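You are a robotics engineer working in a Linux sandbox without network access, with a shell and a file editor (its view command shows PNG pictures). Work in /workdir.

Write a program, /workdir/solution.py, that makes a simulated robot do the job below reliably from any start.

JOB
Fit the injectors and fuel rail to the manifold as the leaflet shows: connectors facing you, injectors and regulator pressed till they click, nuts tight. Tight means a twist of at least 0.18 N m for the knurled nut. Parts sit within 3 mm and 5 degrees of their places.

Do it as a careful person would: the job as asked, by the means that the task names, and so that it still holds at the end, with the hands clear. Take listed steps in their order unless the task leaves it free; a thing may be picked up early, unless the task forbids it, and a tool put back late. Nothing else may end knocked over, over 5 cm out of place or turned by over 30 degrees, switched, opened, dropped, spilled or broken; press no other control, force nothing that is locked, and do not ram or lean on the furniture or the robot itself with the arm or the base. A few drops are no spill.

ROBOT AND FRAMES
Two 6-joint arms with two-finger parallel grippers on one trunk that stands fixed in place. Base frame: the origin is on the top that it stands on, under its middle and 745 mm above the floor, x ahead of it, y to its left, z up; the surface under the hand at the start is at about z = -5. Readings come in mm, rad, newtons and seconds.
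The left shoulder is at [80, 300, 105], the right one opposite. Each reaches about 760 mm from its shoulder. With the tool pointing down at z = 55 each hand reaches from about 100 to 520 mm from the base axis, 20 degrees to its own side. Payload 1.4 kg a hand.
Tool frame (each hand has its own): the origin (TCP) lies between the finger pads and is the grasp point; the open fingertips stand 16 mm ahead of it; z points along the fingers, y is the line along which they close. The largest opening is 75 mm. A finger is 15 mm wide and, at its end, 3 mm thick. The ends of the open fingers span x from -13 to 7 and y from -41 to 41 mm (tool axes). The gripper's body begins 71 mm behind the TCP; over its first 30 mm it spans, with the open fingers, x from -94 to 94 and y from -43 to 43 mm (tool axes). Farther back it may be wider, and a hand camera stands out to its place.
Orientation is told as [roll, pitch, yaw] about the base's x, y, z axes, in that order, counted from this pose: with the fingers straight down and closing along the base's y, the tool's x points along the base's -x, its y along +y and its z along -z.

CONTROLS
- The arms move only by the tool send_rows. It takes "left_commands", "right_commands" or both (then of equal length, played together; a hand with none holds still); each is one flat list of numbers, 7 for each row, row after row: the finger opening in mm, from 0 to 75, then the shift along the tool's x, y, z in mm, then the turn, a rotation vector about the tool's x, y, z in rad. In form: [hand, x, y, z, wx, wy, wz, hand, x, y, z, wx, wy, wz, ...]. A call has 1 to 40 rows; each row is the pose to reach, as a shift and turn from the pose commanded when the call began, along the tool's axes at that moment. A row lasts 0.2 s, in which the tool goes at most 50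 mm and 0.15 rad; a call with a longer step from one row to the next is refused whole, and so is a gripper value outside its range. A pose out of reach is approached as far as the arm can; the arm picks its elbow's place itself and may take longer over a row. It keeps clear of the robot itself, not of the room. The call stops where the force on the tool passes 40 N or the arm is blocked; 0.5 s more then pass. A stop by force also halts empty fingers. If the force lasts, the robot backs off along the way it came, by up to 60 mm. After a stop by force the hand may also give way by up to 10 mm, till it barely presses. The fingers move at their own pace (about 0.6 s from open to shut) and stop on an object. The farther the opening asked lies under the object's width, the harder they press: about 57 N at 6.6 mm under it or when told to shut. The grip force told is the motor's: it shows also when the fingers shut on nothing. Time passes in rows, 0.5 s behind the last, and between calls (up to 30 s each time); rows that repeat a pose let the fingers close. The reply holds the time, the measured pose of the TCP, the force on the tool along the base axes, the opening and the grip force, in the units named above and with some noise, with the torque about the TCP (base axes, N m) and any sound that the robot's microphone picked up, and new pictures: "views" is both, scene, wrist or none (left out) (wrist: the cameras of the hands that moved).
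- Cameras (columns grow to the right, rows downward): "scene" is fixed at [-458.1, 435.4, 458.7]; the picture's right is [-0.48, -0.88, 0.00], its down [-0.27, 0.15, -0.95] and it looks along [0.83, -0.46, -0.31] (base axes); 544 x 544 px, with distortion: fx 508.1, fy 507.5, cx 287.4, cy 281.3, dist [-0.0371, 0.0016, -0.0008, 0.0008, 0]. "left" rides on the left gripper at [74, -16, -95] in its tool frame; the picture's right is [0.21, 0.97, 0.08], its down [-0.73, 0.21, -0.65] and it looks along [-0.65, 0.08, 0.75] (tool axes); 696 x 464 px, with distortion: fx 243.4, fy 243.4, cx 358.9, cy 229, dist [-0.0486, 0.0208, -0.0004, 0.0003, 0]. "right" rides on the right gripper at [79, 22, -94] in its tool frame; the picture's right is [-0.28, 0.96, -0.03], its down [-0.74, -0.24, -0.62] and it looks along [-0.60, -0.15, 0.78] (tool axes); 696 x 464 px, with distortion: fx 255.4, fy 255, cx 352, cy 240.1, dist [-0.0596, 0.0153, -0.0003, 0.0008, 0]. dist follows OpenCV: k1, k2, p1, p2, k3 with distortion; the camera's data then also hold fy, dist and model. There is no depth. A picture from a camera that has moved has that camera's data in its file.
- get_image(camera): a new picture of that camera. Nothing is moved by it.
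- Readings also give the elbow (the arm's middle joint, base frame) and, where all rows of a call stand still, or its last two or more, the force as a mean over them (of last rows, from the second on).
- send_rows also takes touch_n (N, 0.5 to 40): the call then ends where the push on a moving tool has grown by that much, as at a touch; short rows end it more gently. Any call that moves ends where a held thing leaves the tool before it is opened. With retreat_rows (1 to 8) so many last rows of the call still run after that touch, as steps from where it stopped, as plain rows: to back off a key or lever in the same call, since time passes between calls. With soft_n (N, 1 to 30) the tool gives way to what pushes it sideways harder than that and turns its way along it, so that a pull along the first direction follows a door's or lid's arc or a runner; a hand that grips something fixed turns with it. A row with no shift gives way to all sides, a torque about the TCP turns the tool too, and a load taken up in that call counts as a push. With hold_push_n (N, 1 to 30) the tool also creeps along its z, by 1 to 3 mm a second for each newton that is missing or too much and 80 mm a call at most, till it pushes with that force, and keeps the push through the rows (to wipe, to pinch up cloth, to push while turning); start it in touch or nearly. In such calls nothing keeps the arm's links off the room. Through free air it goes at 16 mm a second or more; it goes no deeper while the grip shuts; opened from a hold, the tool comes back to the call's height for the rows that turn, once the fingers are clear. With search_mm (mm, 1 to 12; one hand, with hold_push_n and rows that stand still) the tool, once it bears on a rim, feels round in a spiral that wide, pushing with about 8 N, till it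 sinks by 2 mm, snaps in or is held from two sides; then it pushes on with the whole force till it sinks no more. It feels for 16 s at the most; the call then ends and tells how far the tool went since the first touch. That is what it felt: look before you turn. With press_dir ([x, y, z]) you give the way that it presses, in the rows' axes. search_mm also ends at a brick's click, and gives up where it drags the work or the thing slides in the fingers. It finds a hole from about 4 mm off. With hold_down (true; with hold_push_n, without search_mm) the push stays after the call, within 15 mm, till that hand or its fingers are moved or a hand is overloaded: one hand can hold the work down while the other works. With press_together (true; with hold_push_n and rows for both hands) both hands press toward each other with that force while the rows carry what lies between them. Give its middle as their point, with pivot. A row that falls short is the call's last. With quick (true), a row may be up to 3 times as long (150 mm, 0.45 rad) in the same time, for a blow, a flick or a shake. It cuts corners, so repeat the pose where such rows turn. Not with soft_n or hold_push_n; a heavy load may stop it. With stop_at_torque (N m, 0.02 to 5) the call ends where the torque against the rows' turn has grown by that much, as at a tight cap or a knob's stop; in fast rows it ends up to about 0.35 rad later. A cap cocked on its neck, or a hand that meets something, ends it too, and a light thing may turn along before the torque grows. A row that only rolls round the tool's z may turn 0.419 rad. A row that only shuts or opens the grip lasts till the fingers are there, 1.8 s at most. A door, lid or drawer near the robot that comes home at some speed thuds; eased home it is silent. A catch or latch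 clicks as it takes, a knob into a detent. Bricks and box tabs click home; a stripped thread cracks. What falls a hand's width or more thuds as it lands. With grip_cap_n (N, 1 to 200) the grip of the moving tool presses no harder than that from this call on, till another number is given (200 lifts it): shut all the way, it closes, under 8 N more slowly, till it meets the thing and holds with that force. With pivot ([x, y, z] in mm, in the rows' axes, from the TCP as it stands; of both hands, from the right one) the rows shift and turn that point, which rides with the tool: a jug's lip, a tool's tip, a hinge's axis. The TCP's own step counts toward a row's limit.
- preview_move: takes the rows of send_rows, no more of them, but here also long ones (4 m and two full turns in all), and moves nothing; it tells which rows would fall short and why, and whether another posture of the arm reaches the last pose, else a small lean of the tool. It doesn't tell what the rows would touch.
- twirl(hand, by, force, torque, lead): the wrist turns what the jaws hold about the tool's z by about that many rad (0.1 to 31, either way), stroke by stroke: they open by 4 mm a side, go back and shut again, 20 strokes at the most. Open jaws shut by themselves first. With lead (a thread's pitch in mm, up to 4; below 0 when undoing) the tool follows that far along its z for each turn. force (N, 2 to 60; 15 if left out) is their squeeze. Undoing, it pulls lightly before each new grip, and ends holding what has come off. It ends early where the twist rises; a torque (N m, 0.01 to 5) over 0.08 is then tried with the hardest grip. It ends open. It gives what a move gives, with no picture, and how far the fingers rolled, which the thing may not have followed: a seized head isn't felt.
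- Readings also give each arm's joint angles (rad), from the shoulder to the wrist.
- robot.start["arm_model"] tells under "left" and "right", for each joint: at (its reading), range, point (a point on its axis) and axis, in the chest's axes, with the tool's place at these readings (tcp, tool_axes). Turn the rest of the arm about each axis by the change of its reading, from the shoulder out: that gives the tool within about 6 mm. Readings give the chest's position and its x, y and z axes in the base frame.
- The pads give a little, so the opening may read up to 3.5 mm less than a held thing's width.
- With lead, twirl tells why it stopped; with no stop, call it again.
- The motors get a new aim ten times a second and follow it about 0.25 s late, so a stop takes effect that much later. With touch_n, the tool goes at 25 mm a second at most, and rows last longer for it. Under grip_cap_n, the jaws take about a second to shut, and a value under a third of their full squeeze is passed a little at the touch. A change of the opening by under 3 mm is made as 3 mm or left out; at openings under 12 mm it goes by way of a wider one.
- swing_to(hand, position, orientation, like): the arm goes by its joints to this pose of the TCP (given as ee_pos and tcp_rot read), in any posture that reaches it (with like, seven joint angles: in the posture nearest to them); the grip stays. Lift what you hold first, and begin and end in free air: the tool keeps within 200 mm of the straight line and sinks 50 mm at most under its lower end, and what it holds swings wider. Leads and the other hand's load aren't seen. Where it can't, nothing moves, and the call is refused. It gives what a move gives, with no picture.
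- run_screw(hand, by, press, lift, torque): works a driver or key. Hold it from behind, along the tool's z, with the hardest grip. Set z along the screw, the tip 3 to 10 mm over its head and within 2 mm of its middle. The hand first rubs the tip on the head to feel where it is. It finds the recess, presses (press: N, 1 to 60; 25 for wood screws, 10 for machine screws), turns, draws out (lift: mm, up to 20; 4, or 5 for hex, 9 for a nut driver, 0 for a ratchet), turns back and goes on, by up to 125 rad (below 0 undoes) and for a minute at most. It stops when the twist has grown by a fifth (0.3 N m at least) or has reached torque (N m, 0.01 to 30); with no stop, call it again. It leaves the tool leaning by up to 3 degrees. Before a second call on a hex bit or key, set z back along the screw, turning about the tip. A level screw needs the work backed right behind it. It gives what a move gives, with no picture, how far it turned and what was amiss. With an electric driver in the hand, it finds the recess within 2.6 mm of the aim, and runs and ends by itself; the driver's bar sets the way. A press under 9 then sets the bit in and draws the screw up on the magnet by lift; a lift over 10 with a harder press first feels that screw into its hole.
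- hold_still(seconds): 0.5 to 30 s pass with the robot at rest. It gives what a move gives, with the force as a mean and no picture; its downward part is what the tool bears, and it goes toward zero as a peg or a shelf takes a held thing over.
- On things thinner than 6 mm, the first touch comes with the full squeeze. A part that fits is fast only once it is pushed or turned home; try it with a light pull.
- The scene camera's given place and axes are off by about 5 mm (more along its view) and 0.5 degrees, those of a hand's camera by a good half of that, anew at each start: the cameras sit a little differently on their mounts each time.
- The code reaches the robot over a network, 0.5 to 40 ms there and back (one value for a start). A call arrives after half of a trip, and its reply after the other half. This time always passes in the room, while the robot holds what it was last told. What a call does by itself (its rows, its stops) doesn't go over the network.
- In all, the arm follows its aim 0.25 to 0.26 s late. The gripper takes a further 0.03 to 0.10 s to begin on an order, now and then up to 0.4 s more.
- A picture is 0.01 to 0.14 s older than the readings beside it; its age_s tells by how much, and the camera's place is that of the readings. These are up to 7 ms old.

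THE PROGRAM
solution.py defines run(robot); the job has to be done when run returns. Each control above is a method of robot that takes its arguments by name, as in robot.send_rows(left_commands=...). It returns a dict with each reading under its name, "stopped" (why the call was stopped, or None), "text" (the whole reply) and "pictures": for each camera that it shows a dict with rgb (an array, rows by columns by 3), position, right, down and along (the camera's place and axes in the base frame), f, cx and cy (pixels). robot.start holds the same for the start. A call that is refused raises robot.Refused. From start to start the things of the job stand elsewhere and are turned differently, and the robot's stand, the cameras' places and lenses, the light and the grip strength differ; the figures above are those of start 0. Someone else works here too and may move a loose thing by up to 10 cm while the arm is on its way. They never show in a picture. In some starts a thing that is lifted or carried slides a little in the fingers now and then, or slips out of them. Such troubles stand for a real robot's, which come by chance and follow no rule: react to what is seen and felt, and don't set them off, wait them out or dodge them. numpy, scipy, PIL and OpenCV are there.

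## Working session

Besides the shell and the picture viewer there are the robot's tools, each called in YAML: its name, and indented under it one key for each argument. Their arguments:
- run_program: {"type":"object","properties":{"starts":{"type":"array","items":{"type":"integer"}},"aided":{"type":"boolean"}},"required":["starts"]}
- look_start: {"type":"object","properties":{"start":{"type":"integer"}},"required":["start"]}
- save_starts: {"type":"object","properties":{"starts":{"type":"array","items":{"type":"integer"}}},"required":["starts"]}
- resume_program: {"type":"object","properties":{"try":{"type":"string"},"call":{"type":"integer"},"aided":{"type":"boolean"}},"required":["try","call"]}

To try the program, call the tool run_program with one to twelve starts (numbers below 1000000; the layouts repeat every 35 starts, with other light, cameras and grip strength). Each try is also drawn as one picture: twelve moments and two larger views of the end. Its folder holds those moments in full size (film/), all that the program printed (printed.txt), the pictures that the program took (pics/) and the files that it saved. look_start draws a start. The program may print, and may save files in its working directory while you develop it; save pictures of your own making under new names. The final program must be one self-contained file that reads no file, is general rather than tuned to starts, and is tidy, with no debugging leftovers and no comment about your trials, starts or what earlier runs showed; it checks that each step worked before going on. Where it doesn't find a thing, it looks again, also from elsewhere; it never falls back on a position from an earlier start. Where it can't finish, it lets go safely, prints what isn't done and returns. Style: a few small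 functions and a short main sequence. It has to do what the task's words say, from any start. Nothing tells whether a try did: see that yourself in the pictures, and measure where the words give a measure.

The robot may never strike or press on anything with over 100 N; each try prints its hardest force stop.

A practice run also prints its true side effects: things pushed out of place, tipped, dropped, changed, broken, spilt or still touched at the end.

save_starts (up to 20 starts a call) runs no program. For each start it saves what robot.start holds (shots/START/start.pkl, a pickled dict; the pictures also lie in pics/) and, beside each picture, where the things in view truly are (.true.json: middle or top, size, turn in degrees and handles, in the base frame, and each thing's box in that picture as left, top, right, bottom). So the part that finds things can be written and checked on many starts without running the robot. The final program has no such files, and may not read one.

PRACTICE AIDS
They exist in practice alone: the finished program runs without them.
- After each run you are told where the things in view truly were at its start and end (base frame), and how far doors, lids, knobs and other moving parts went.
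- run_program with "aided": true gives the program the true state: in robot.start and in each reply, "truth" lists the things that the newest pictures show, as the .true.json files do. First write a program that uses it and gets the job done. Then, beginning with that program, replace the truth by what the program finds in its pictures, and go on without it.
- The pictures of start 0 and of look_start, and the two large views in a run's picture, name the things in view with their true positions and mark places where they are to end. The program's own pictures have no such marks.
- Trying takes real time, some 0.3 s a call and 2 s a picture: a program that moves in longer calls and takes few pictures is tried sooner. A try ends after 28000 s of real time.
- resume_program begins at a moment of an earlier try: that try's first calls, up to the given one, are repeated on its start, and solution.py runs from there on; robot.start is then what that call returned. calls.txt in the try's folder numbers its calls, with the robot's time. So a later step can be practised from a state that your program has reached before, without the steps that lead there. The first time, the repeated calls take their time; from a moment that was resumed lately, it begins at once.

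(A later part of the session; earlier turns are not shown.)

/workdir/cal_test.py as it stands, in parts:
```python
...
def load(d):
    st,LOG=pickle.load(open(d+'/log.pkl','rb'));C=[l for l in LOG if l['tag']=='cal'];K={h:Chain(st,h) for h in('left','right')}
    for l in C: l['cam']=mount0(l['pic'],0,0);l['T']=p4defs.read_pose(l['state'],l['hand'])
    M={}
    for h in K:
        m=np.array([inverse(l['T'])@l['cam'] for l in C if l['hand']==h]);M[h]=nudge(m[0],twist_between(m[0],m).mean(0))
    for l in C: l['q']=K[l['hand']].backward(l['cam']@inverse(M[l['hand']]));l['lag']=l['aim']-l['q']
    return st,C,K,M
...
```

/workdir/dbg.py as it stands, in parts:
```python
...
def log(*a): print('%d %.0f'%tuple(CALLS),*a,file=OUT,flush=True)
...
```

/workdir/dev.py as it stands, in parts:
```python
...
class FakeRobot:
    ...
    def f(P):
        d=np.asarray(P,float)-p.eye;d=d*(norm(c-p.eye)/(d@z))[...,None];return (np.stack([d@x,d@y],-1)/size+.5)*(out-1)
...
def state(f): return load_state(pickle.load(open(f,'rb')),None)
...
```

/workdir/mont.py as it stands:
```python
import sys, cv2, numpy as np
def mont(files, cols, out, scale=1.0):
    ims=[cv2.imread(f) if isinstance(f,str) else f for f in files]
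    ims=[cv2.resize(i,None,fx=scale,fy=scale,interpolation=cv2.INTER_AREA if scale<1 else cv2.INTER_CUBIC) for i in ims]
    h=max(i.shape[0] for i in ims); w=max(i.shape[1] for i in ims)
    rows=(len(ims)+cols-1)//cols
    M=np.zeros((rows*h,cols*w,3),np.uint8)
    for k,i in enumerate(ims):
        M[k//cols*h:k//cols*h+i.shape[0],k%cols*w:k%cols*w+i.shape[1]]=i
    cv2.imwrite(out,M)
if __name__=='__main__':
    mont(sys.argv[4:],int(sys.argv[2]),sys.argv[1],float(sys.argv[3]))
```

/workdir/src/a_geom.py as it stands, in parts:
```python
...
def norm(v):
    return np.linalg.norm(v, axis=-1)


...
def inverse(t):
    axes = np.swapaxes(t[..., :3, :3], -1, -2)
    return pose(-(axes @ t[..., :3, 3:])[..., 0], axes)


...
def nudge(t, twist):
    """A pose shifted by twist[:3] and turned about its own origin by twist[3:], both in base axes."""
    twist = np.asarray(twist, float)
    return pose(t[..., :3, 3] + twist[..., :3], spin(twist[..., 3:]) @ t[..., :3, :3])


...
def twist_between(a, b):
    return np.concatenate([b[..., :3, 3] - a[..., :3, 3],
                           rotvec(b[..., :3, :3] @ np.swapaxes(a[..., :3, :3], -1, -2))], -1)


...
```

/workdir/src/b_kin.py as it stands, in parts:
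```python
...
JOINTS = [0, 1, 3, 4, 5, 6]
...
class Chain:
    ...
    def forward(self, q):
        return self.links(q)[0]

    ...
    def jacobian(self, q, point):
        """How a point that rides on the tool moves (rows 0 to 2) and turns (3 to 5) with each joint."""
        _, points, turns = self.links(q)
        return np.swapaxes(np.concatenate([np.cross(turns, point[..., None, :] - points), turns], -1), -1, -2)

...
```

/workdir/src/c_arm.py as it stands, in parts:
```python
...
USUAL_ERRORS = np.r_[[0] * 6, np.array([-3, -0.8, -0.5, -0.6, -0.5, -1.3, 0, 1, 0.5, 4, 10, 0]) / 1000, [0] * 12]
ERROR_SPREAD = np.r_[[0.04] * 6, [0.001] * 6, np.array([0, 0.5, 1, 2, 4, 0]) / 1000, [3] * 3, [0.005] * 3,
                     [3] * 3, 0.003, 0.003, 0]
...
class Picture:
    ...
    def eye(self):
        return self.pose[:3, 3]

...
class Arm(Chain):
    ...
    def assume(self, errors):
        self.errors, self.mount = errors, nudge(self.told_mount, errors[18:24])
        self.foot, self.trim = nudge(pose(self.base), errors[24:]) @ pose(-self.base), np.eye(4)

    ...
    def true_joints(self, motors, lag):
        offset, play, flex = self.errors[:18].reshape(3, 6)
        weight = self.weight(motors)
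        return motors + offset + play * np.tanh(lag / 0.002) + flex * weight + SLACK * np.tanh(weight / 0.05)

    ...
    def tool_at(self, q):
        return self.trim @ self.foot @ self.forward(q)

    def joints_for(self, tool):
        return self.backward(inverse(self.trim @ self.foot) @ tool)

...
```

```bash
cd /workdir && cat src/l_job.py; cat dbg.py dev.py build.py p10.py p11.py e2.py t2.py vw.py
```

```text
# ---------------------------------------------------------------- fitting the parts

# Heights of each kind in the manifold's drawing: where it meets the rim of its seat, where it is let go, where it ends.
HEIGHTS = {"seal": (4, 3, 0), "spacer": (STUD_TOP, 4, 4), "injector": (9.6, -6, -10), "rail": (STUD_TOP - 6, 63.5, 63.5),
           "nut": (STUD_TOP, 92, 74), "regulator": (110, 102, 98)}


def watch(bench, arm, thing, t):
    """Brings the other hand's camera to where it sees a thing at pose t from another side than this hand's."""
    points = apply(t, thing.kind.shape.skin(7) * [1.15, 1.15, 1])
    return bench.view(bench.other(arm), points[points[:, 2] < np.median(points[:, 2])] if arm.part else points, [thing],
                      [(arm.tool @ arm.mount)[:3, 3]])


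def inspect(bench, arm, thing, site):
    """Looks at a thing with both cameras. Returns the twist by which it is off its site, in the site's axes."""
    pictures = [arm.look()] + watch(bench, arm, thing, thing.pose)
    if not bench.refit(thing, [bench.register(picture) for picture in pictures], tumbled=True):
        raise Moved(f"the {thing.kind.name} is not where it was put")
    off = twist_between(np.eye(4), inverse(site) @ thing.pose)
    log('  inspect', thing.kind.name, off[:3], 'tilt %.1f' % np.degrees(np.arccos(site[:3, 2] @ thing.pose[:3, 2])), 'yaw %.1f' % np.degrees(off[5]), true(thing))  # DBG
    return off


def feel_in(arm, goal, rim, depth, rng):
    """Lowers the held thing by the depth past a rim that lies so far above the goal; if it lands on it, tries beside."""
    for attempt in range(14):
        tool = shifted(goal, rng.normal(size=3) * [1, 1, 0] * min(0.25 * attempt, 1.2)) @ inverse(arm.grip)
        arm.settle(shifted(tool, (rim + 3.5) * Z), 1.3, arm.grip[:3, 3], 3, 3)
        before = (inverse(goal) @ arm.tool @ arm.grip)[:3, 3] @ goal[:3, :3].T - rim * Z  # DBG
        arm.trace(shifted(tool, (rim - depth - 3) * Z), speed=1.5)
        log('    feel', before, '->', (arm.tool @ arm.grip - goal)[:3, 3] - rim * Z, arm.reply[arm.name + '_ft_force'], true(arm.part, arm))  # DBG
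        if (arm.tool @ arm.grip - goal)[2, 3] < rim - depth:
            return
        arm.trace(shifted(arm.tool, 7 * Z), speed=4)
    raise Mishap(f"the {arm.part.kind.name} doesn't go in")


def reach(bench, thing, force=0.0, turn=0.0):
    """Brings a hand over a thing that it can press with the force and turn. Returns arm, hold, tool and possible turn."""
    ways, step = [], YAWS[1] * np.sign(turn)
    for arm in bench.arms:
        transfer = Transfer(bench, arm, thing, thing.pose)
        q = np.nan_to_num(arm.joints_for(thing.pose @ transfer.grips.tools))
        lean = -force * arm.jacobian(q, thing.middle)[..., 2, :] / STIFFNESS / 1000
        costs = worst = transfer.taking + 3 * norm(lean) + 30 * np.maximum(0.02 - arm.margin(q + lean), 0)
        for count in range(min(int(np.ceil(abs(turn) / YAWS[1])), 28) + 1):
            worst = np.maximum(worst, np.roll(costs, -count * int(np.sign(turn)), -1))
            total = worst + norm((q - arm.joints) * LEVERS) / 1000 + 3 * max(abs(turn) - abs(count * step), 0)
            best = np.unravel_index(total.argmin(), total.shape)
            ways.append((total[best], arm, best[0], transfer.grips.tools[best], min(turn, count * step, key=abs)))
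    cost, arm, hold, tool, turn = min(ways, key=lambda way: way[0])
    if np.isinf(cost):
        raise Mishap(f"no hand can get at the {thing.kind.name}")
    log('  reach', thing.kind.name, '%.2f' % cost, arm.name, 'hold', hold, 'pitch %.0f' % np.degrees(np.arctan2(tool[2, 0], -tool[2, 2])), 'turn %.0f' % np.degrees(turn))  # DBG
    bench.park(bench.other(arm))
    bench.travel(arm, arm.joints_for(shifted(thing.pose @ tool, HOVER * Z)), grips_for(thing.kind, bench.scale).openings[hold])
    bench.register(arm.look())
    return arm, hold, tool, turn


def press(arm, force, point):
    """Presses down at a point and eases off again. Tells whether it clicked."""
    arm.play(arm.motors + arm.bias + np.outer(np.minimum(np.arange(1, 11) / 8, 1), arm.lean(-force * Z, point)))
    clicked = "click" in arm.reply["text"]
    log('    press', force, arm.tool[:3, 3], arm.reply[arm.name + '_ft_force'], clicked)  # DBG
    arm.play(np.linspace(arm.aim, arm.motors + arm.bias, 5)[1:])
    return clicked


def set_in(bench, thing, at, rng):
    """Brings a thing to its site and lowers it in as far as it goes easily."""
    rim, low, _ = HEIGHTS[thing.kind.name]
    rim = (rim - low) * bench.scale
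    arm, goal = bring(bench, thing, bench.site(at, low), rim + 18, rng)
    arm.settle(shifted(goal, (rim + 12) * Z) @ inverse(arm.grip), 2, arm.grip[:3, 3])
    watch(bench, arm, thing, arm.tool @ arm.grip)
    sight(bench, arm)
    save_state(bench, 'over ' + thing.kind.name)  # DBG
    feel_in(arm, goal, rim, {"seal": -3, "nut": -3}.get(thing.kind.name, 4), rng)
    if rim > 6:
        arm.trace(shifted(goal, -Z) @ inverse(arm.grip), speed=4)
    log('    down', (arm.tool @ arm.grip - goal)[:3, 3], arm.reply[arm.name + '_ft_force'], true(thing, arm))  # DBG
    shot(bench, 'down', goal[:3, 3], 30 + 2 * thing.kind.radius)  # DBG
    return arm


def fit_seal(bench, thing, at, rng):
    let_go(set_in(bench, thing, at, rng))
    thing.pose = bench.site(at, 1)
    arm, _, tool, _ = reach(bench, thing, 12)
    log('    loose', true(thing))  # DBG
    arm.opening = 4
    arm.settle(shifted(thing.pose @ tool, 13 * Z), 1.2)
    arm.trace(thing.pose @ tool, speed=2)
    press(arm, 12, thing.middle)
    arm.trace(shifted(arm.tool, HOVER * Z))
    return arm


def fit_spacer(bench, thing, at, rng):
    arm = set_in(bench, thing, at, rng)
    let_go(arm, 55)
    return arm


def fit_injector(bench, thing, at, rng):
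    arm, site = set_in(bench, thing, at, rng), bench.site(at, HEIGHTS["injector"][2])
    let_go(arm)
    save_state(bench, 'loose injector')  # DBG
    off = inspect(bench, arm, thing, site)
    leaning, thing.pose = thing.pose, site @ pose(off[2] * Z, about(Z, off[5]))
    arm, hold, tool, turn = reach(bench, thing, 30, -off[5])
    near = shifted(thing.pose @ tool, (leaning @ tool - thing.pose @ tool)[:3, 3])
    arm.settle(shifted(near, 20 * Z), 1.5)
    arm.settle(near, 1.5, speed=5)
    arm.set_jaws(0, 8)
    arm.trace(*thing.pose @ pose(axes=about(Z, np.linspace(0, turn, 2 + int(abs(turn) / 0.1)))) @ tool, speed=40)
    thing.pose = thing.pose @ pose(axes=about(Z, turn))
    shot(bench, 'turned', thing.middle, 130, [arm]); log('    turned', true(thing), arm.reply[arm.name + '_torque'], arm.width)  # DBG
    arm.set_jaws(0)
    for force in (12, 20, 26, 31):
        clicked = press(arm, force, thing.middle)
        arm.look(); log('    pressed', true(thing))  # DBG
        if clicked:
            break
    arm.set_jaws(26)
    arm.trace(shifted(arm.tool, HOVER * Z))
    return arm

import pickle,time,os,base64,zlib,traceback
OUT=open('out.txt','w');CALLS=[0,0.0];T0=time.time();NS=[0];os.makedirs('s',exist_ok=True)
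def log(*a): print('%d %.0f'%tuple(CALLS),*a,file=OUT,flush=True)
np.set_printoptions(suppress=True,linewidth=200,precision=2)
def slim(r): return {k:v for k,v in r.items() if k!='pictures'}
def pack(p,tag='',**kw): return dict(tag=tag,hand=p.arm.name,errors=p.arm.errors.copy(),foot=p.arm.foot,told_mount=p.arm.told_mount,gains=getattr(p.arm,'gains',None),jpg=cv2.imencode('.jpg',p.rgb,[1,97,cv2.IMWRITE_JPEG_SAMPLING_FACTOR,cv2.IMWRITE_JPEG_SAMPLING_FACTOR_444])[1],**{k:v for k,v in p.__dict__.items() if k in('opening','lens','distortion','motors','lag','pose','tool','joints')},**kw)
LOG=[]
def keep(p,tag,**kw): LOG.append(pack(p,tag,**kw));return p
def dump(robot,**kw): pickle.dump((slim(robot.start),LOG,kw),open('log.pkl','wb'))
def vcrop(p,c,size,out=330,up=Z,gain=1.):
    z=unit(c-p.eye);x=unit(np.cross(z,up));y=np.cross(z,x);g=np.linspace(-size/2,size/2,out);U,V=np.meshgrid(g,g)
    uv=p.project(c+U[...,None]*x+V[...,None]*y).astype(np.float32);im=cv2.remap(p.rgb[...,::-1],uv[...,0],uv[...,1],cv2.INTER_CUBIC)
    if gain!=1: im=(255*(im/255.)**(1/gain)).astype(np.uint8)
    def f(P):
        d=np.asarray(P,float)-p.eye;d=d*(norm(c-p.eye)/(d@z))[...,None];return (np.stack([d@x,d@y],-1)/size+.5)*(out-1)
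    return im,f
def snap(tag,kind,t,pictures,screens=()):
    ims=[];c=apply(t,[(kind.skin.min(0)+kind.skin.max(0))/2])[0]
    for p in pictures[:4]:
        im,f=vcrop(p,c,2*kind.radius+40,520 if kind.name=='rail' else 260,up=Z+.01*X,gain=1.2)
        for u in f(outline(kind.shape,t,p,screens)[0]): cv2.circle(im,tuple((np.clip(u,-999,999)*16).astype(int)),10,(255,0,255),-1,cv2.LINE_AA,4)
        cv2.putText(im,'%d %s %s'%(CALLS[0],tag,p.arm.name[0]),(3,14),0,.5,(0,255,255),1,cv2.LINE_AA);ims.append(im)
    if ims: cv2.imwrite('s/%04d_%s.jpg'%(CALLS[0],tag),np.hstack(ims))
    if KEEP: pickle.dump((kind.name,t,[pack(p) for p in pictures]),open('s/%04d_%s.pkl'%(CALLS[0],tag),'wb'))
KEEP=True
STD=('t:','left_','right_','chest ','left joints','right joints')
class Spy:
    def __init__(s,robot): s.r=robot;s.start=robot.start;s.Refused=robot.Refused;s.truth=[]
    def __getattr__(s,n):
        f=getattr(s.r,n)
        def g(**k):
            try: r=f(**k)
            except s.Refused as e: log('!! refused',n,e);raise
            CALLS[0]+=1;CALLS[1]=r.get('t',CALLS[1]);s.truth=r.get('truth') or s.truth
            x=[l for l in r['text'].split('\n') if l and not l.startswith(STD)]
            if (x or r.get('stopped')) and n!='get_image': log('!!',n,r.get('stopped'),' | '.join(x)[:400])
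            return r
        return g
def save_state(b,tag=''):
    S=dict(call=CALLS[0],manifold=b.manifold,scale=b.scale,fixed=[f.solids for f in b.fixed[1:3]],things=[(t.kind.name,{k:v for k,v in t.__dict__.items() if k!='kind'}) for t in b.things],
           arms=[dict({k:v for k,v in a.__dict__.items() if k not in('robot','reply','part')},part=b.things.index(a.part) if a.part else None,reply={k:v for k,v in a.reply.items() if k.startswith(('left_','right_'))}) for a in b.arms])
    pickle.dump(S,open('s/%04d_state.pkl'%CALLS[0],'wb'));log('== state',tag,'cpu %.0f real %.0f'%(time.process_time(),time.time()-T0))
def load_state(S,robot):
    b=Bench.__new__(Bench);b.manifold,b.scale=S['manifold'],S['scale'];b.kinds=make_kinds(b.scale);b.block=MANIFOLD.moved(scale=b.scale)
    b.fixed=[b.block.moved(b.manifold),*map(Shape,S['fixed']),TRUNK];b.things=[];b.arms=[];CALLS[0]=S['call']
    for n,d in S['things']: t=Thing(b.kinds[n],d['pose']);t.__dict__.update(d);b.things.append(t)
    for d in S['arms']:
        a=Arm.__new__(Arm);a.__dict__.update(d);a.robot=robot;a.part=None if d['part'] is None else b.things[d['part']];b.arms.append(a)
        if robot: a.hear(robot.start)
    return b
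def tr(robot,name,near=None):
    L=[t for t in robot.truth if name in t['name']]
    if near is not None: L=sorted(L,key=lambda t:norm(np.array(t['centre'])-near))[:1]
    return [(t['centre'],'tilt',t['tilt'],'yaw',t['yaw'],t['foot_top_z']) for t in L]
def shot(b,tag,c,size=70,arms=None):
    ims=[vcrop(a.look(),c,size,260,up=Z+.01*X,gain=1.2)[0] for a in arms or b.arms];cv2.putText(ims[0],'%d %s'%(CALLS[0],tag),(3,14),0,.5,(0,255,255),1,cv2.LINE_AA);cv2.imwrite('s/%04d_%s.jpg'%(CALLS[0],tag),np.hstack(ims))
ROBOT=[None]
def begin(robot):
    ROBOT[0]=robot
    if STATE: return load_state(STATE,robot)
    arms=[Arm(robot,n) for n in('left','right')]
    for S in STATES:
        if all(abs(d['told_mount']-a.told_mount).max()<.6 for d,a in zip(S['arms'],arms)):
            for a in arms: a.glide([a.aim-[0,.25,0,0,0,0]],opening=0);a.recall_aim();a.glide([PARK])
            n=CALLS[0];b=load_state(S,robot);CALLS[0]=n
            for a in b.arms: a.hear(arms[1].reply)
            return b
    b=Bench(arms);save_state(b,'survey');dump(robot);LOG.clear();return b
def true(thing,arm=None):
    c=apply(arm.tool@arm.grip,[thing.kind.middle])[0] if arm and arm.part else thing.middle
    return tr(ROBOT[0],dict(injector='orange',rail='fuel',regulator='pressure').get(thing.kind.name,thing.kind.name),c) if ROBOT[0] else ''
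import os;os.environ.setdefault('OPENBLAS_NUM_THREADS','1')
import glob,pickle,sys,json,time,os
for _f in sorted(glob.glob('/workdir/src/*.py')): exec(compile(open(_f).read(),_f,'exec'))
from mont import mont
_d=os.getcwd();os.makedirs('/tmp/dev',exist_ok=True);os.chdir('/tmp/dev');exec(compile(open('/workdir/dbg.py').read(),'dbg.py','exec'));os.chdir(_d);OUT=sys.stdout
def snap(*a,**k): pass
np.set_printoptions(suppress=True,linewidth=200,precision=2)
class FakeRobot:
    def __init__(s,st): s.start=st
def load_log(d):
    st,LOG,kw=pickle.load(open(d if d.endswith('pkl') else d+'/log.pkl','rb'));arms={}
    for h in('left','right'):
        a=Arm.__new__(Arm);Chain.__init__(a,st,h);a.name=h;a.reply=st;a.part=a.grip=None;a.opening=0;arms[h]=a
    P=[]
    for l in LOG:
        p=unpack(l,arms[l['hand']]);p.arm.told_mount=l['told_mount'];p.arm.assume(np.r_[l['errors'],[0]*3][:30]);p.arm.foot=l.get('foot',p.arm.foot);P.append(p)
    return st,arms,P,kw
def vcrop(p,c,size,out=330,up=Z,gain=1.):
    z=unit(c-p.eye);x=unit(np.cross(z,up));y=np.cross(z,x);g=np.linspace(-size/2,size/2,out);U,V=np.meshgrid(g,g)
    uv=p.project(c+U[...,None]*x+V[...,None]*y).astype(np.float32);im=cv2.remap(p.rgb[...,::-1],uv[...,0],uv[...,1],cv2.INTER_CUBIC)
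    if gain!=1: im=(255*(im/255.)**(1/gain)).astype(np.uint8)
    def f(P):
        d=np.asarray(P,float)-p.eye;d=d*(norm(c-p.eye)/(d@z))[...,None];return (np.stack([d@x,d@y],-1)/size+.5)*(out-1)
    return im,f
def dline(im,a,b,col): cv2.line(im,tuple((np.clip(a,-2e3,2e3)*16).astype(int)),tuple((np.clip(b,-2e3,2e3)*16).astype(int)),col,1,cv2.LINE_AA,4)
def wire(im,f,shape,T,col):
    for c in shape.solids:
        h=ConvexHull(c);uv=f(apply(T,c))
        for k,s in enumerate(h.simplices):
            for m,nb in enumerate(h.neighbors[k]):
                if nb>k and h.equations[k,:3]@h.equations[nb,:3]<.9: a,b=np.delete(s,m);dline(im,uv[a],uv[b],col)
def show(shape,t,views,size=110,out=260,screens=(),gain=1.2,c=None):
    ims=[];c=apply(t,[np.vstack(shape.solids).mean(0)])[0] if c is None else c
    for p in views:
        im,f=vcrop(p,c,size,out,up=Z+.01*X,gain=gain);w=outline(shape,t,p,screens)[0]
        for u in f(w): cv2.circle(im,tuple((u*16).astype(int)),12,(255,0,255),-1,cv2.LINE_AA,4)
        ims.append(im)
    return ims
def setup(s):
    st,arms,P,kw=load_log(f'sv/{s}.pkl');P=[p for p in P if p.tag=='cal'];M,sc=pickle.load(open(f'sv/m{s}.pkl','rb'));balance_colours(arms.values(),P,M,sc)
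    return arms,P,M,sc,kw
def plot(series,w=390,h=260,lim=None,title=''):
    im=np.full((h,w,3),255,np.uint8);lo,hi=lim or (min(np.nanmin(s) for s in series),max(np.nanmax(s) for s in series));hi+=1e-9
    for s,c in zip(series,[(0,0,0),(0,0,220),(0,160,0),(220,0,0),(200,0,200),(0,160,200)]):
        p=np.c_[np.linspace(5,w-5,len(s)),h-8-(np.array(s)-lo)/(hi-lo)*(h-28)];cv2.polylines(im,[(p*16).astype(np.int32)],False,c,1,cv2.LINE_AA,4)
    cv2.putText(im,'%s %.2f..%.2f'%(title,lo,hi),(4,14),0,.45,(0,0,0),1,cv2.LINE_AA);im[-1]=im[:,-1]=0;return im
def unpack(l,arm):
    p=Picture.__new__(Picture);p.__dict__.update(l);p.arm=arm
    if 'jpg' in l: p.rgb=cv2.imdecode(l['jpg'],1)
    return p
def fake_bench(s):
    arms,P,M,sc,kw=setup(s);b=Bench.__new__(Bench);b.arms=list(arms.values());b.manifold,b.scale=M,sc;b.kinds=make_kinds(sc);b.block=MANIFOLD.moved(scale=sc)
    b.fixed=[b.block.moved(M),find_leaflet(kw['pts'],M),find_neighbours(P),TRUNK];b.things=[Thing(b.kinds[n],t) for n,f in pickle.load(open(f'sv/f{s}.pkl','rb')).items() for t in f]
    for a in b.arms: a.aim=a.motors=PARK.copy();a.aim_known=True;a.bias=np.zeros(6);a.reply={a.name+'_gripper_width':0.}
    return b
def load_snap(f,b):
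    n,t,L=pickle.load(open(f,'rb'));return b.kinds[n],t,[unpack(l,[a for a in b.arms if a.name==l['hand']][0]) for l in L]
def state(f): return load_state(pickle.load(open(f,'rb')),None)
def to_truth(b,s):
    from t1 import truth
    A=[];B=[];T=truth(s)
    for th in b.things:
        if th.kind.name in('seal','nut','spacer'):
            c=apply(th.pose,[(th.kind.skin.min(0)+th.kind.skin.max(0))/2])[0];L=[t['centre'] for t in T if th.kind.name in t['name']]
            u=min(L,key=lambda u:norm(u-c))
            if norm(u-c)<45: A.append(c);B.append(u)
    A=np.array(A);B=np.array(B);R=Rotation.align_vectors(B-B.mean(0),A-A.mean(0))[0].as_matrix();W=pose(B.mean(0)-R@A.mean(0),R);return W,apply(W,A)-B
# build.py [probe.py [state.pkl]] -> solution.py ; no args: final (DBG lines stripped)
import os,sys,glob,base64,zlib
s=''.join(open(f).read() for f in sorted(glob.glob('/workdir/src/*.py')))
if len(sys.argv)==1: s=''.join(l for l in s.splitlines(True) if not l.rstrip().endswith('# DBG'))
else:
    s+=open('/workdir/dbg.py').read()
    s+='STATE=%s\n'%('pickle.loads(zlib.decompress(base64.b64decode(%r)))'%base64.b64encode(zlib.compress(open(sys.argv[2],'rb').read())) if len(sys.argv)>2 else None)
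    s+='STATES=[%s]\n'%','.join('pickle.loads(zlib.decompress(base64.b64decode(%r)))'%base64.b64encode(zlib.compress(open(f,'rb').read())) for f in glob.glob('/workdir/st/*.pkl')*(len(sys.argv)==2 and 'FRESH' not in os.environ))
    s+=open(sys.argv[1]).read()
open('/workdir/solution.py','w').write(s);compile(s,'solution.py','exec');print(len(s.splitlines()),'lines')
def run(robot):
    robot=Spy(robot);rng=np.random.default_rng(0)
    try:
        b=begin(robot)
        for n,sites,f in(('seal',PORTS,fit_seal),('spacer',STUDS,fit_spacer),('injector',PORTS,fit_injector)):
            for at in sites:
                P=b.site(at,HEIGHTS[n][2]);th=min((t for t in b.things if t.kind.name==n and not t.fitted),key=lambda t:norm(t.middle-P[:3,3]))
                arm=f(b,th,at,rng);inspect(b,arm,th,P);th.fitted=True;save_state(b,'done '+n)
    except Exception: log(traceback.format_exc()[-600:])
def run(robot):
    robot=Spy(robot);rng=np.random.default_rng(0)
    try:
        b=begin(robot)
        for a in b.arms:
            n=200000;q=rng.uniform([-.6,-.4,.25,-1,.3,-2],[1.4,1.4,2.8,1.5,2.8,2],(n,6));q=q[a.margin(q)>.05];C=a.tool_at(q)@a.mount
            d=b.manifold[:3,3]-C[:,:3,3];loc=np.einsum('nab,na->nb',C[:,:3,:3],unit(d));ok=(norm(d)<330)&(norm(d)>140)&(unit(d)[:,2]<-.45)&(loc[:,2]>.85)&(loc[:,1]<.1);q=q[ok][:1500]
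            g,h=clearance(a,q,0,b.solid(a),most=40);q=q[(g>35)&(h>50)]
            ch=[q[q[:,2].argmin()]]
            for k in range(21): ch.append(q[norm((q[:,None]-np.array(ch))*[2,4,2,1,.7,.3]).min(1).argmax()])
            while ch:
                q=ch.pop(int(np.argmin(norm((np.array(ch)-a.joints)*LEVERS))))
                try: b.travel(a,q);keep(a.look(),'wide')
                except Mishap as e: log(e)
            b.park(a)
        dump(robot)
    except Exception: log(traceback.format_exc()[-600:])
from dev import *
for s in sys.argv[1:]:
    b=state(f'st/{s}.pkl');st,L,kw=pickle.load(open(f'runs/022_start{s}/log.pkl','rb'));R=[]
    for l in L:
        a=b.arms[l['hand']=='right'];p=unpack(l,a);o=b.other(a);scr=b.screens()[4:]+[arm_shape(o,o.joints)];t0=time.time()
        tw=leeway(b.manifold,3,.008,p.tool[:3,3]);seen,sup,_=fit(b.block,b.manifold,[p],tw,scr,100,18)
        tw=leeway(seen,3,.008,p.tool[:3,3]);seen,sup,_=fit(b.block,seen,[p],tw,scr,0,4)
        x,_,H=edge_pass(b.block,seen,[p],tw,scr,np.zeros((1,6)),3,(.7,));sd=np.sqrt(np.diag(np.linalg.inv(H)))*[3,3,3,8,8,8]
        C=b.manifold@inverse(seen)@p.pose;R.append((l['hand'],p.motors,p.lag,C,H,sup))
        if s=='13': print(l['hand'][0],p.motors.round(1),'%.2f'%sup,(twist_between(p.tool,C@inverse(a.mount))*[1,1,1,1e3,1e3,1e3]).round(1),'sd %.1f %.1f'%(sd[:3].max(),sd[3:].max()),'%.1f'%(time.time()-t0))
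    pickle.dump(R,open(f'v/wide{s}.pkl','wb'))
from dev import *
for s in map(int,sys.argv[1:]):
    b=fake_bench(s);rng=np.random.default_rng(0);print('=====',s)
    for n,sites,z,lift in(('seal',PORTS,3,20),('spacer',STUDS,4,105),('injector',PORTS,-5,25),('rail',[(0,0)],64.5,45),('nut',STUDS,90,20),('regulator',[SOCKET],105,20)):
        for at in sites:
            P=b.site(at,z);th=min((t for t in b.things if t.kind.name==n and not t.fitted),key=lambda t:-t.middle[1]);t0=time.time()
            try:
              for k in range(3):
                d,arm,hold,tool,goal=plan(b,th,P,lift,rng)
                q1=arm.joints_for(shifted(th.pose@tool,HOVER*Z));q2=arm.joints_for(shifted(goal@tool,(lift if d else HOVER)*Z));t1=time.time()
                r1=route(arm,q1,30,b.solid(arm),np.zeros((0,3)));arm.aim=arm.motors=arm.motors_for(q1)
                r2=route(arm,q2,20,b.solid(arm,th),apply(inverse(tool),th.kind.shape.skin(7)));t2=time.time();th.pose=goal;arm.aim=arm.motors=arm.motors_for(q2)
                if d:
                    o=b.other(arm);v=viewpoint(o,apply(shifted(goal,lift*Z),th.kind.shape.skin(7)),b.solid(o),[b.solid(o,th)],[(arm.tool@arm.mount)[:3,3]]);c=apply(shifted(goal,lift*Z),[th.kind.middle])[0]
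                    e=(o.tool_at(v)@o.mount)[:3,3]-c if v is not None else Z
                    print('      routes',len(r1),len(r2),'view d %.0f ang %.0f'%(norm(e),np.degrees(np.arccos(unit(e)@unit((arm.tool@arm.mount)[:3,3]-c)))),'t %.1f %.1f %.1f'%(t1-t0,t2-t1,time.time()-t2))
                arm.aim=arm.motors=PARK
                if d: break
            except Mishap as e: print('   MISHAP',e);th.pose=P
            for a in b.arms: a.aim=a.motors=PARK
            th.fitted=True
# vw.py cols files... -> v/a.png (shelf packing to 1560 px wide)
import sys,cv2,numpy as np
k=float(sys.argv[1]);ims=[cv2.resize(cv2.imread(f),None,fx=k,fy=k,interpolation=cv2.INTER_AREA if k<1 else cv2.INTER_CUBIC) for f in sys.argv[2:]];W=max(1570,max(i.shape[1] for i in ims));x=y=h=0;P=[]
for i in ims:
    if x+i.shape[1]>W: x=0;y+=h+2;h=0
    P.append((x,y));x+=i.shape[1]+3;h=max(h,i.shape[0])
o=np.zeros((y+h,max(p[0]+i.shape[1] for p,i in zip(P,ims)),3),np.uint8)
for (x,y),i in zip(P,ims): o[y:y+i.shape[0],x:x+i.shape[1]]=i
cv2.imwrite('/workdir/v/a.png',o);print(o.shape)
```

```bash
cd /workdir && cat k2.py; ls -t *.py | head; ls /tmp/*.py 2>/dev/null; cat t1.py
```

```text
from dev import *
st,arms,P,kw=load_log('runs/009_start1');arms=list(arms.values())
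P=[p for p in P if p.tag not in('seal',)]
i,j,a,b=pickle.load(open('v/m009.pkl','rb'))
sel=np.random.default_rng(0).permutation(len(i))[:14000];i,j,a,b=i[sel],j[sel],a[sel],b[sel]
motors, lags = np.array([p.motors for p in P]), np.array([p.lag for p in P])
def parts(arm,q):
    T,pts,tr=arm.links(q);w=arm.weight(q)
    wx=(np.cross(T[:,:3,0],-Z)[:,None]*tr).sum(-1)
    return w,wx
def go(name,sds,show=False):
    sd=np.r_[ERROR_SPREAD,sds];act=np.flatnonzero(sd>0);n=len(act)
    def poses(x):
        out=np.zeros((len(P),4,4))
        for arm,part in zip(arms,x.reshape(2,-1)):
            e=np.zeros(len(sd));e[act]=part*sd[act];arm.errors=USUAL_ERRORS+e[:27];own=[p.arm is arm for p in P];e=e[27:].reshape(-1,6)
            q=arm.true_joints(motors[own],lags[own]);w,wx=parts(arm,motors[own]);w2=w-.12*wx*(np.arange(6)>2)
            q=q+e[0]*np.tanh(w2/.05)+e[1]*wx+e[2]*lags[own]/.008
            out[own]=arm.tool_at(q)@arm.mount
        return out
    def miss(x):
        T=poses(x);bl=T[j,:3,3]-T[i,:3,3];u=np.einsum("nab,nb->na",T[i,:3,:3],a);v=np.einsum("nab,nb->na",T[j,:3,:3],b);ac=np.cross(bl,u)
        return 250*(ac*v).sum(1)/np.hypot(norm(ac),norm(np.cross(bl,v)))
    def res(x,s): m=miss(x)/s;return np.r_[np.sign(m)*s*np.sqrt(np.log1p(m*m))/2,x]
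    x=np.zeros(2*n)
    for s in(10,2,.8): r=least_squares(res,x,args=(s,),method='lm',ftol=1e-4);x=r.x
    m=abs(miss(x));cl=np.array([p.tag!='cal' for p in P]);cl=cl[i]|cl[j]
    print(name,'median %.3f close %.3f 90%% %.2f cost %.1f'%(np.median(m),np.median(m[cl]),np.percentile(m[cl],90),r.cost));e=x.reshape(2,-1)*sd[act]
    print('   play',(USUAL_ERRORS[6:12]+e[:,6:12]).ravel()*1000,'\n   extra',(e[:,25:]*1000).ravel())
    if show:
        for k,p in enumerate(P):
            mm=m[(i==k)|(j==k)]
            if len(mm)>20 and np.median(mm)>.7: print(k,p.tag,p.hand,len(mm),'%.2f'%np.median(mm),p.motors,p.lag*1000)
z=np.zeros(6);o=np.ones(6)*.003
go('plain',np.r_[z,z,z],True);go('gsign',np.r_[o,z,z]);go('wx',np.r_[z,o,z]);go('lag',np.r_[z,z,o]);go('all',np.r_[o,o,o],True)
e1.py
dev.py
e2.py
solution.py
p11.py
p10.py
dbg.py
build.py
vw.py
p9.py
import json,glob,numpy as np
def truth(s):
    out=[]
    for f in sorted(glob.glob(f'/workdir/shots/{s}/pics/*.true.json')):
        for t in json.load(open(f))['things']:
            if not any(u['name']==t['name'] and u['centre']==t['centre'] for u in out): out.append(t)
    return out
if __name__=='__main__':
  for s in range(25):
    T=truth(s);g=lambda n:[t for t in T if t['name']==n]
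    f=lambda n:'x'.join('%d'%v for v in g(n)[0]['size']) if g(n) else '-'
    print(s,f('fuel rail'),f('orange injector'),f('rail spacer'),f('knurled nut'),f('injector seal'),f('pressure regulator'),f('injector stand'),f('regulator stand'),'tilts nut',[t['tilt'] for t in g('knurled nut')],'seal',set(t['tilt'] for t in g('injector seal')),'sp',set(t['tilt'] for t in g('rail spacer')),'reg',[t['tilt'] for t in g('pressure regulator')],'rail',[t['tilt'] for t in g('fuel rail')],'inj',[t['tilt'] for t in g('orange injector')])
```

```bash
cd /workdir && cat > e3.py <<'E'
from dev import *
for s in ('13','3','0'):
    b=state(f'st/{s}.pkl');R=pickle.load(open(f'v/wide{s}.pkl','rb'))
    for a in b.arms:
        L=[r for r in R if r[0]==a.name and r[5]>.3];print(s,a.name,'off',a.errors[:6]*1000,'foot',a.errors[24:27],'mount',a.errors[18:21])
        if s!='13': continue
        for r in sorted(L,key=lambda r:r[1][2]):
            T=a.tool_at(a.true_joints(r[1],r[2]));Tt=r[3]@inverse(a.mount);tw=twist_between(T,Tt)
            print(r[1],'| d',tw[:3].round(1),(tw[3:]*1000).round(0),'dq',((a.joints_for(Tt)-r[1])*1000).round(0))
E
python3 e3.py
```

```text
13 left off [  49.58    0.74    0.99 -108.28  -11.01   20.13] foot [-0.99 -0.77  2.48] mount [ 1.79 -0.74  0.79]
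[0.83 0.74 0.46 1.47 1.61 1.65] | d [12.7 -3.4 -6.8] [12.  7.  1.] dq [ 37.  nan  nan  nan -16.   5.]
[ 1.25  0.78  0.53  1.47  2.46 -0.97] | d [ 0.8 -0.7 -1. ] [8. 5. 2.] dq [ 47.  40. -52. -69. -20.  22.]
[ 0.68  0.73  0.81  0.96  1.16 -1.91] | d [ 7.3  0.  -4.6] [ 3.  5. -0.] dq [ 42.  47. -45. -83. -15.  13.]
[0.23 0.92 1.1  1.16 0.33 1.76] | d [ 9.2 -1.6 -3.2] [ 4.  8. -2.] dq [ 50.  70. -97. -46.  -2.   6.]
[1.27 0.47 1.12 1.46 2.23 1.77] | d [-1.4 -1.9 -1.9] [ 6. -4.  4.] dq [ 54.  21.  -8. -96.  -9.  31.]
[ 0.86  0.4   1.13  1.4   1.49 -1.68] | d [-0.8 -0.1 -0. ] [ 2. -3.  0.] dq [  55.    5.    9. -107.   -5.   23.]
[0.39 0.56 1.14 1.14 0.94 1.75] | d [ 1.9 -1.5  0.6] [ 5. -3.  2.] dq [ 50.  18. -14. -98.   1.  22.]
[ 1.29  0.47  1.6   0.71  2.14 -1.23] | d [-0.7  0.2  0.2] [11. -0.  5.] dq [ 50.  15.  -9. -85. -10.  26.]
[ 0.53  0.27  1.61  0.56  1.08 -1.97] | d [1.1 0.1 0.6] [ 2. -2. -1.] dq [ 51.  10.  -0. -99.  -7.  17.]
[0.46 0.1  1.72 0.94 1.   1.52] | d [ 3.  -1.3  0.8] [ 4. 11.  4.] dq [ 48.  23. -19. -88.  -6.  23.]
[ 1.06 -0.02  1.78  1.    1.9   1.19] | d [-2.3 -1.5 -0.5] [ 4. -2.  3.] dq [ 59.  10.   2. -99.  -5.  33.]
[1.08 0.27 1.84 0.07 2.1  1.86] | d [-0.1 -1.7 -1. ] [2. 3. 3.] dq [ 55.  14.  -3. -96. -10.  24.]
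[ 1.13  0.15  1.89  0.42  1.76 -1.99] | d [ 0.6 -0.3 -0.9] [5. 1. 0.] dq [  51.   10.    2. -100.  -13.   20.]
[ 0.57 -0.05  1.94  0.82  1.11 -1.94] | d [0.8 0.1 0. ] [-1.  1.  0.] dq [  45.    7.    4. -105.   -9.   18.]
[ 1.31  0.43  2.19 -0.85  2.55  1.7 ] | d [-0.2 -1.8 -3.1] [5. 0. 4.] dq [  51.   20.   -3. -104.   -6.   21.]
[ 0.44  0.2   2.27 -0.36  0.52  1.91] | d [0.6 0.4 1.4] [6. 1. 4.] dq [ 51.  -2.   0. -83.  -2.  14.]
[ 1.15  0.06  2.35 -0.28  2.53 -1.5 ] | d [ 0.2 -0.1 -0.6] [ 8.  2. -1.] dq [ 47.   6.   4. -97. -17.  17.]
[ 0.54 -0.18  2.52 -0.01  1.15  1.9 ] | d [ 0.5 -0.8  0.7] [4. 3. 2.] dq [ 55.   5.  -2. -94.  -2.  23.]
[ 1.   -0.36  2.61 -0.18  1.57 -1.99] | d [ 1.3  0.4 -0.8] [ 4.  5. -0.] dq [ 41.   5.   2. -95. -19.  19.]
[ 0.63  0.01  2.65 -0.85  1.25 -2.01] | d [ 2.8  0.2 -2.7] [-0.  5. -1.] dq [  40.   21.    1. -112.  -19.   23.]
[ 1.13 -0.07  2.71 -0.71  2.06  1.92] | d [-0.4 -0.9 -1.9] [4. 4. 5.] dq [ 58.  10.   2. -98.  -3.  25.]
13 right off [-56.04   1.08   5.91  28.85  14.4  -51.93] foot [ 0.99  0.77 -2.48] mount [-3.42  0.27  3.99]
[0.36 0.5  0.89 1.42 1.22 1.23] | d [-0.3 -0.4  1.1] [ 1. -2.  2.] dq [-60.   4.   6.  34.  17. -53.]
[0.16 0.27 1.24 1.25 1.   1.32] | d [0.1 0.1 0.6] [-1. -3.  1.] dq [-58.   6.   7.  34.  20. -54.]
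[-0.2   0.72  1.25  1.41  0.57  1.03] | d [-0.1 -0.2  0.2] [ 1. -4. -1.] dq [-60.   3.  13.  20.  18. -53.]
[ 0.53  0.21  1.31  1.32  1.59 -1.74] | d [-1.1  0.8  1.2] [-1. -6.  2.] dq [-54.  -0.  14.  28.  18. -49.]
[ 1.12  0.65  1.34  1.29  2.38 -0.3 ] | d [-0.4  0.4  1.1] [3. 3. 2.] dq [-53.   3.   7.  28.   5. -57.]
[1.17 0.17 1.34 1.42 2.35 1.55] | d [-1.4 -0.4  1.5] [ 2. -1.  4.] dq [-56.   1.   9.  33.   9. -53.]
[ 0.83 -0.18  1.57  1.38  2.07 -0.  ] | d [1.2 0.1 1.4] [-3.  9. -1.] dq [-64.  18. -10.  44.   5. -54.]
[-0.44  0.24  1.8   1.41  0.38 -0.68] | d [-1.  -0.1 -0.2] [-2. -5. -1.] dq [-55.  -2.  16.  21.  21. -53.]
[0.76 0.16 1.8  1.09 2.3  1.05] | d [-0.6  0.1  0.4] [ 1. -1. -0.] dq [-52.   3.  10.  33.  10. -48.]
[ 0.22 -0.01  1.82  0.71  0.89  0.73] | d [-0.2  0.1 -0.2] [-1.  2. -0.] dq [-52.   4.   9.  34.  20. -53.]
[ 1.43  0.36  1.86  1.39  2.28 -0.79] | d [-0.6 -0.5 -0. ] [ 2. -4.  1.] dq [-56.   1.  14.  20.  13. -49.]
[ 0.63 -0.39  1.98  1.3   1.66  1.29] | d [-0.8 -0.9  0.1] [ 1. -4.  1.] dq [-53.  -4.  13.  32.  15. -55.]
[ 0.07 -0.36  2.02  1.09  1.13 -1.77] | d [-0.2  0.   0.1] [-5.  1.  2.] dq [-55.   2.   7.  34.  23. -51.]
[ 0.77 -0.13  2.15  1.02  1.93 -1.71] | d [-0.   0.1  0. ] [-1.  2.  0.] dq [-59.   4.   7.  34.  11. -54.]
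[ 1.17 -0.38  2.17  1.03  2.18 -0.95] | d [1.1 0.1 1.6] [ 2. 13.  2.] dq [-72.   6.  -5.  41.  -6. -67.]
[ 1.42 -0.03  2.19  0.75  2.51 -1.7 ] | d [-0.4 -0.4  1. ] [1. 2. 1.] dq [-58.  -2.   8.  37.   6. -52.]
[-0.21 -0.1   2.21  0.75  0.38  0.09] | d [-1.5  0.7  0. ] [-1. -4. -3.] dq [-52.  -8.  21.  18.  22. -40.]
[-0.52 -0.34  2.31  1.46  0.46  1.74] | d [-0.1  1.6  1.1] [-6.  4. -1.] dq [-44. -12.   6.  18.  24. -27.]
[ 0.57 -0.4   2.31  0.29  1.29  0.2 ] | d [-1.   0.6 -0.8] [-1. -6.  3.] dq [-50.  -3.  17.  30.  22. -52.]
[-0.33 -0.36  2.45 -0.08  0.31  1.66] | d [0.5 0.8 0.3] [-1.  7. -2.] dq [-49.   0.   3.  50.  25. -55.]
[ 0.9  -0.14  2.53 -0.12  2.21 -1.6 ] | d [-0.4 -0.2  0.2] [1. 0. 2.] dq [-59.   1.  11.  35.   9. -54.]
[ 1.41 -0.27  2.76 -0.32  2.77 -1.18] | d [-1.3 -0.3  0.6] [-2. -1. -4.] dq [-53.   3.   3.  56.  19. -40.]
3 left off [ -5.06   1.4   -6.73  25.62   0.15 -14.54] foot [ 0.15 -0.62 -1.55] mount [-1.9  -1.86 -3.24]
3 right off [10.51  3.96  1.87 -1.45 15.21 -5.75] foot [-0.15  0.62  1.55] mount [-3.73  2.   -5.09]
0 left off [ 11.53   3.06  -8.71   7.22 -28.8   19.35] foot [-0.39  2.35 -0.2 ] mount [-2.24  2.63 -0.07]
0 right off [-30.01   9.32   2.96  47.47 -27.95  21.95] foot [ 0.39 -2.35  0.2 ] mount [ 1.96 -0.25 -3.06]
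```

```bash
cd /workdir && cat > e3.py <<'E'
from dev import *
def drift(a,q,c,mode,lim):
    d=np.linalg.solve(a.jacobian(q,a.forward(q)[...,:3,3]),np.broadcast_to(np.r_[c,0,0,0],q.shape)[...,None])[...,0]
    n=norm(d) if mode=='norm' else abs(d).max(-1)
    return d*np.minimum(1,lim/(n+1e-9))[...,None]
for s in ('13','0','3'):
    b=state(f'st/{s}.pkl');R=pickle.load(open(f'v/wide{s}.pkl','rb'));st=pickle.load(open(f'runs/022_start{s}/log.pkl','rb'))[0]
    D=[]
    for a in b.arms:
        L=[r for r in R if r[0]==a.name and r[5]>.3];D.append((a,np.array([r[1] for r in L]),np.array([r[2] for r in L]),np.array([r[3] for r in L]),np.array(st[a.name+'_joint angles'])[JOINTS]))
    for mode,at,free in itertools.product(('norm','max'),('rep','phys'),(0,10)):
        def res(x):
            out=[];G=nudge(np.eye(4),x[:6]*[30,30,30,.05,.05,.05])
            for (a,m,l,C,h),p in zip(D,x[7:].reshape(2,-1)):
                a.assume(USUAL_ERRORS+ERROR_SPREAD*p[:30]);c=(a.forward(h+a.errors[:6])-a.forward(h))[:3,3]+free*p[30:];a.c=c
                q0=a.true_joints(m,l);q=q0-drift(a,m,c,mode,.13+.05*x[6])
                if at=='phys':
                    for _ in range(4): q=q0-drift(a,q,c,mode,.13+.05*x[6])
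                out.append((twist_between(G@a.tool_at(q),C@inverse(a.mount))/[.7,.7,.7,.003,.003,.003]).ravel())
            return np.r_[np.concatenate(out),x]
        r=least_squares(res,np.zeros(7+66),method='lm',ftol=1e-4);x=r.x;f=res(x)[:-len(x)].reshape(-1,6)
        print(s,mode,at,free,'cost %.1f'%r.cost,'lim %.3f'%(.13+.05*x[6]),'rms %.2f max %.1f'%(np.sqrt((f[:,:3]**2).mean())*.7,norm(f[:,:3]).max()*.7),*[f'off{(a.errors[:6]*1e3).round()} c{a.c.round(1)} foot{a.errors[24:27].round(1)}' for a in b.arms] if mode=='norm' else '')
E
python3 e3.py
```

```text
13 norm rep 0 cost 113.6 lim 0.181 rms 0.60 max 2.2 off[  -0.   10.    4. -105.  -10.   21.] c[24.8 -2.7 -7.7] foot[ 0.9  0.4 -1.1] off[ -6.   1.  10.  24.  16. -53.] c[-7.7 -7.  -1.1] foot[-0.8 -0.4  1.1]
13 norm rep 10 cost 137.3 lim 0.133 rms 0.74 max 2.7 off[   8.    7.   -2. -101.  -11.   21.] c[18.8 -6.3 -4.6] foot[-0.2 -2.7 -1.5] off[-15.   2.   9.  24.  15. -53.] c[-6.7 -4.3  1. ] foot[0.1 2.4 1.4]
13 norm phys 0 cost 144.8 lim 0.170 rms 0.76 max 3.3 off[   4.    3.    5. -105.   -9.   24.] c[24.2 -4.1 -5.3] foot[ 1.3  0.9 -1.1] off[ -9.   3.   4.  23.  14. -50.] c[-6.3 -7.5 -0.6] foot[-1.2 -0.9  1.1]
13 norm phys 10 cost 139.1 lim 0.162 rms 0.75 max 3.0 off[  16.    2.    7. -105.   -9.   20.] c[23.5 -6.3 -6.8] foot[-0.3  0.9 -0.1] off[-23.   2.   9.  24.  15. -54.] c[  3.8 -10.3  -4.3] foot[ 0.4 -1.   0.1]
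13 max rep 0 cost 112.5 lim 0.139 rms 0.59 max 2.2
13 max rep 10 cost 111.3 lim 0.138 rms 0.59 max 2.3
13 max phys 0 cost 140.7 lim 0.130 rms 0.74 max 3.0
13 max phys 10 cost 126.8 lim 0.120 rms 0.68 max 2.6
0 norm rep 0 cost 103.8 lim 0.134 rms 0.53 max 1.6 off[-13.   8.   3. -10. -26.  20.] c[ 1.8 -0.9 -3.6] foot[-2.  -0.2 -1.1] off[ -8.  10.  -2.  44. -30.  18.] c[-9.9  3.1 -0.1] foot[1.9 0.2 1.2]
0 norm rep 10 cost 101.6 lim 0.147 rms 0.52 max 1.6 off[ -5.   8.   5. -10. -26.  19.] c[-0.8 -4.4 -0.4] foot[ 0.  -1.1 -0.9] off[-16.  12.  -1.  44. -30.  17.] c[-11.1   1.2   2.2] foot[-0.   1.1  0.9]
0 norm phys 0 cost 122.1 lim 0.168 rms 0.64 max 3.4 off[ -4.   8.   4. -10. -26.  19.] c[ 1.5 -4.  -3.6] foot[ 0.4  0.1 -1.3] off[-17.  14.  -7.  42. -29.  17.] c[-8.2 -0.1 -0.7] foot[-0.5 -0.1  1.3]
0 norm phys 10 cost 116.3 lim 0.125 rms 0.61 max 3.4 off[  3.   8.   4. -10. -27.  20.] c[ 1.4 -4.4 -3.9] foot[-0.2  1.7 -0.1] off[-24.  13.  -2.  43. -30.  17.] c[-3.2 -3.9 -3.2] foot[ 0.2 -1.7  0.2]
0 max rep 0 cost 113.7 lim 0.138 rms 0.60 max 3.3
0 max rep 10 cost 100.6 lim 0.122 rms 0.52 max 1.7
0 max phys 0 cost 121.7 lim 0.148 rms 0.63 max 3.4
0 max phys 10 cost 116.3 lim 0.120 rms 0.61 max 3.4
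3 norm rep 0 cost 102.2 lim 0.121 rms 0.54 max 1.7 off[  2.   1.   4.   9.  -2. -17.] c[-3.  -0.1 -0.8] foot[0.6 1.  0.2] off[ 0.  8. -5. -6. 14. -9.] c[ 2.7 -2.6 -1.8] foot[-0.6 -1.  -0.2]
3 norm rep 10 cost 100.2 lim 0.139 rms 0.53 max 1.7 off[  1.   2.   2.  10.  -2. -17.] c[-8.5  4.6  8.3] foot[-0.6  0.3  1. ] off[ 1.  8. -5. -7. 14. -9.] c[-1.3  3.3  5.5] foot[ 0.5 -0.3 -0.9]
3 norm phys 0 cost 103.0 lim 0.130 rms 0.55 max 1.6 off[  0.   1.   4.   9.  -2. -17.] c[-3.   0.4 -0.7] foot[-0.   1.   0.2] off[ 2.  8. -5. -6. 14. -9.] c[ 2.8 -2.  -1.9] foot[ 0.  -1.  -0.2]
3 norm phys 10 cost 102.3 lim 0.130 rms 0.55 max 1.6 off[  4.   2.   4.   9.  -2. -17.] c[-2.6 -1.9 -1.8] foot[-0.1  0.5  0.4] off[-2.  9. -5. -6. 14. -9.] c[ 5.7 -3.  -3.3] foot[ 0.1 -0.5 -0.3]
3 max rep 0 cost 102.3 lim 0.111 rms 0.55 max 1.7
3 max rep 10 cost 100.4 lim 0.151 rms 0.53 max 1.7
3 max phys 0 cost 102.6 lim 0.128 rms 0.55 max 1.6
3 max phys 10 cost 102.3 lim 0.129 rms 0.55 max 1.6
```

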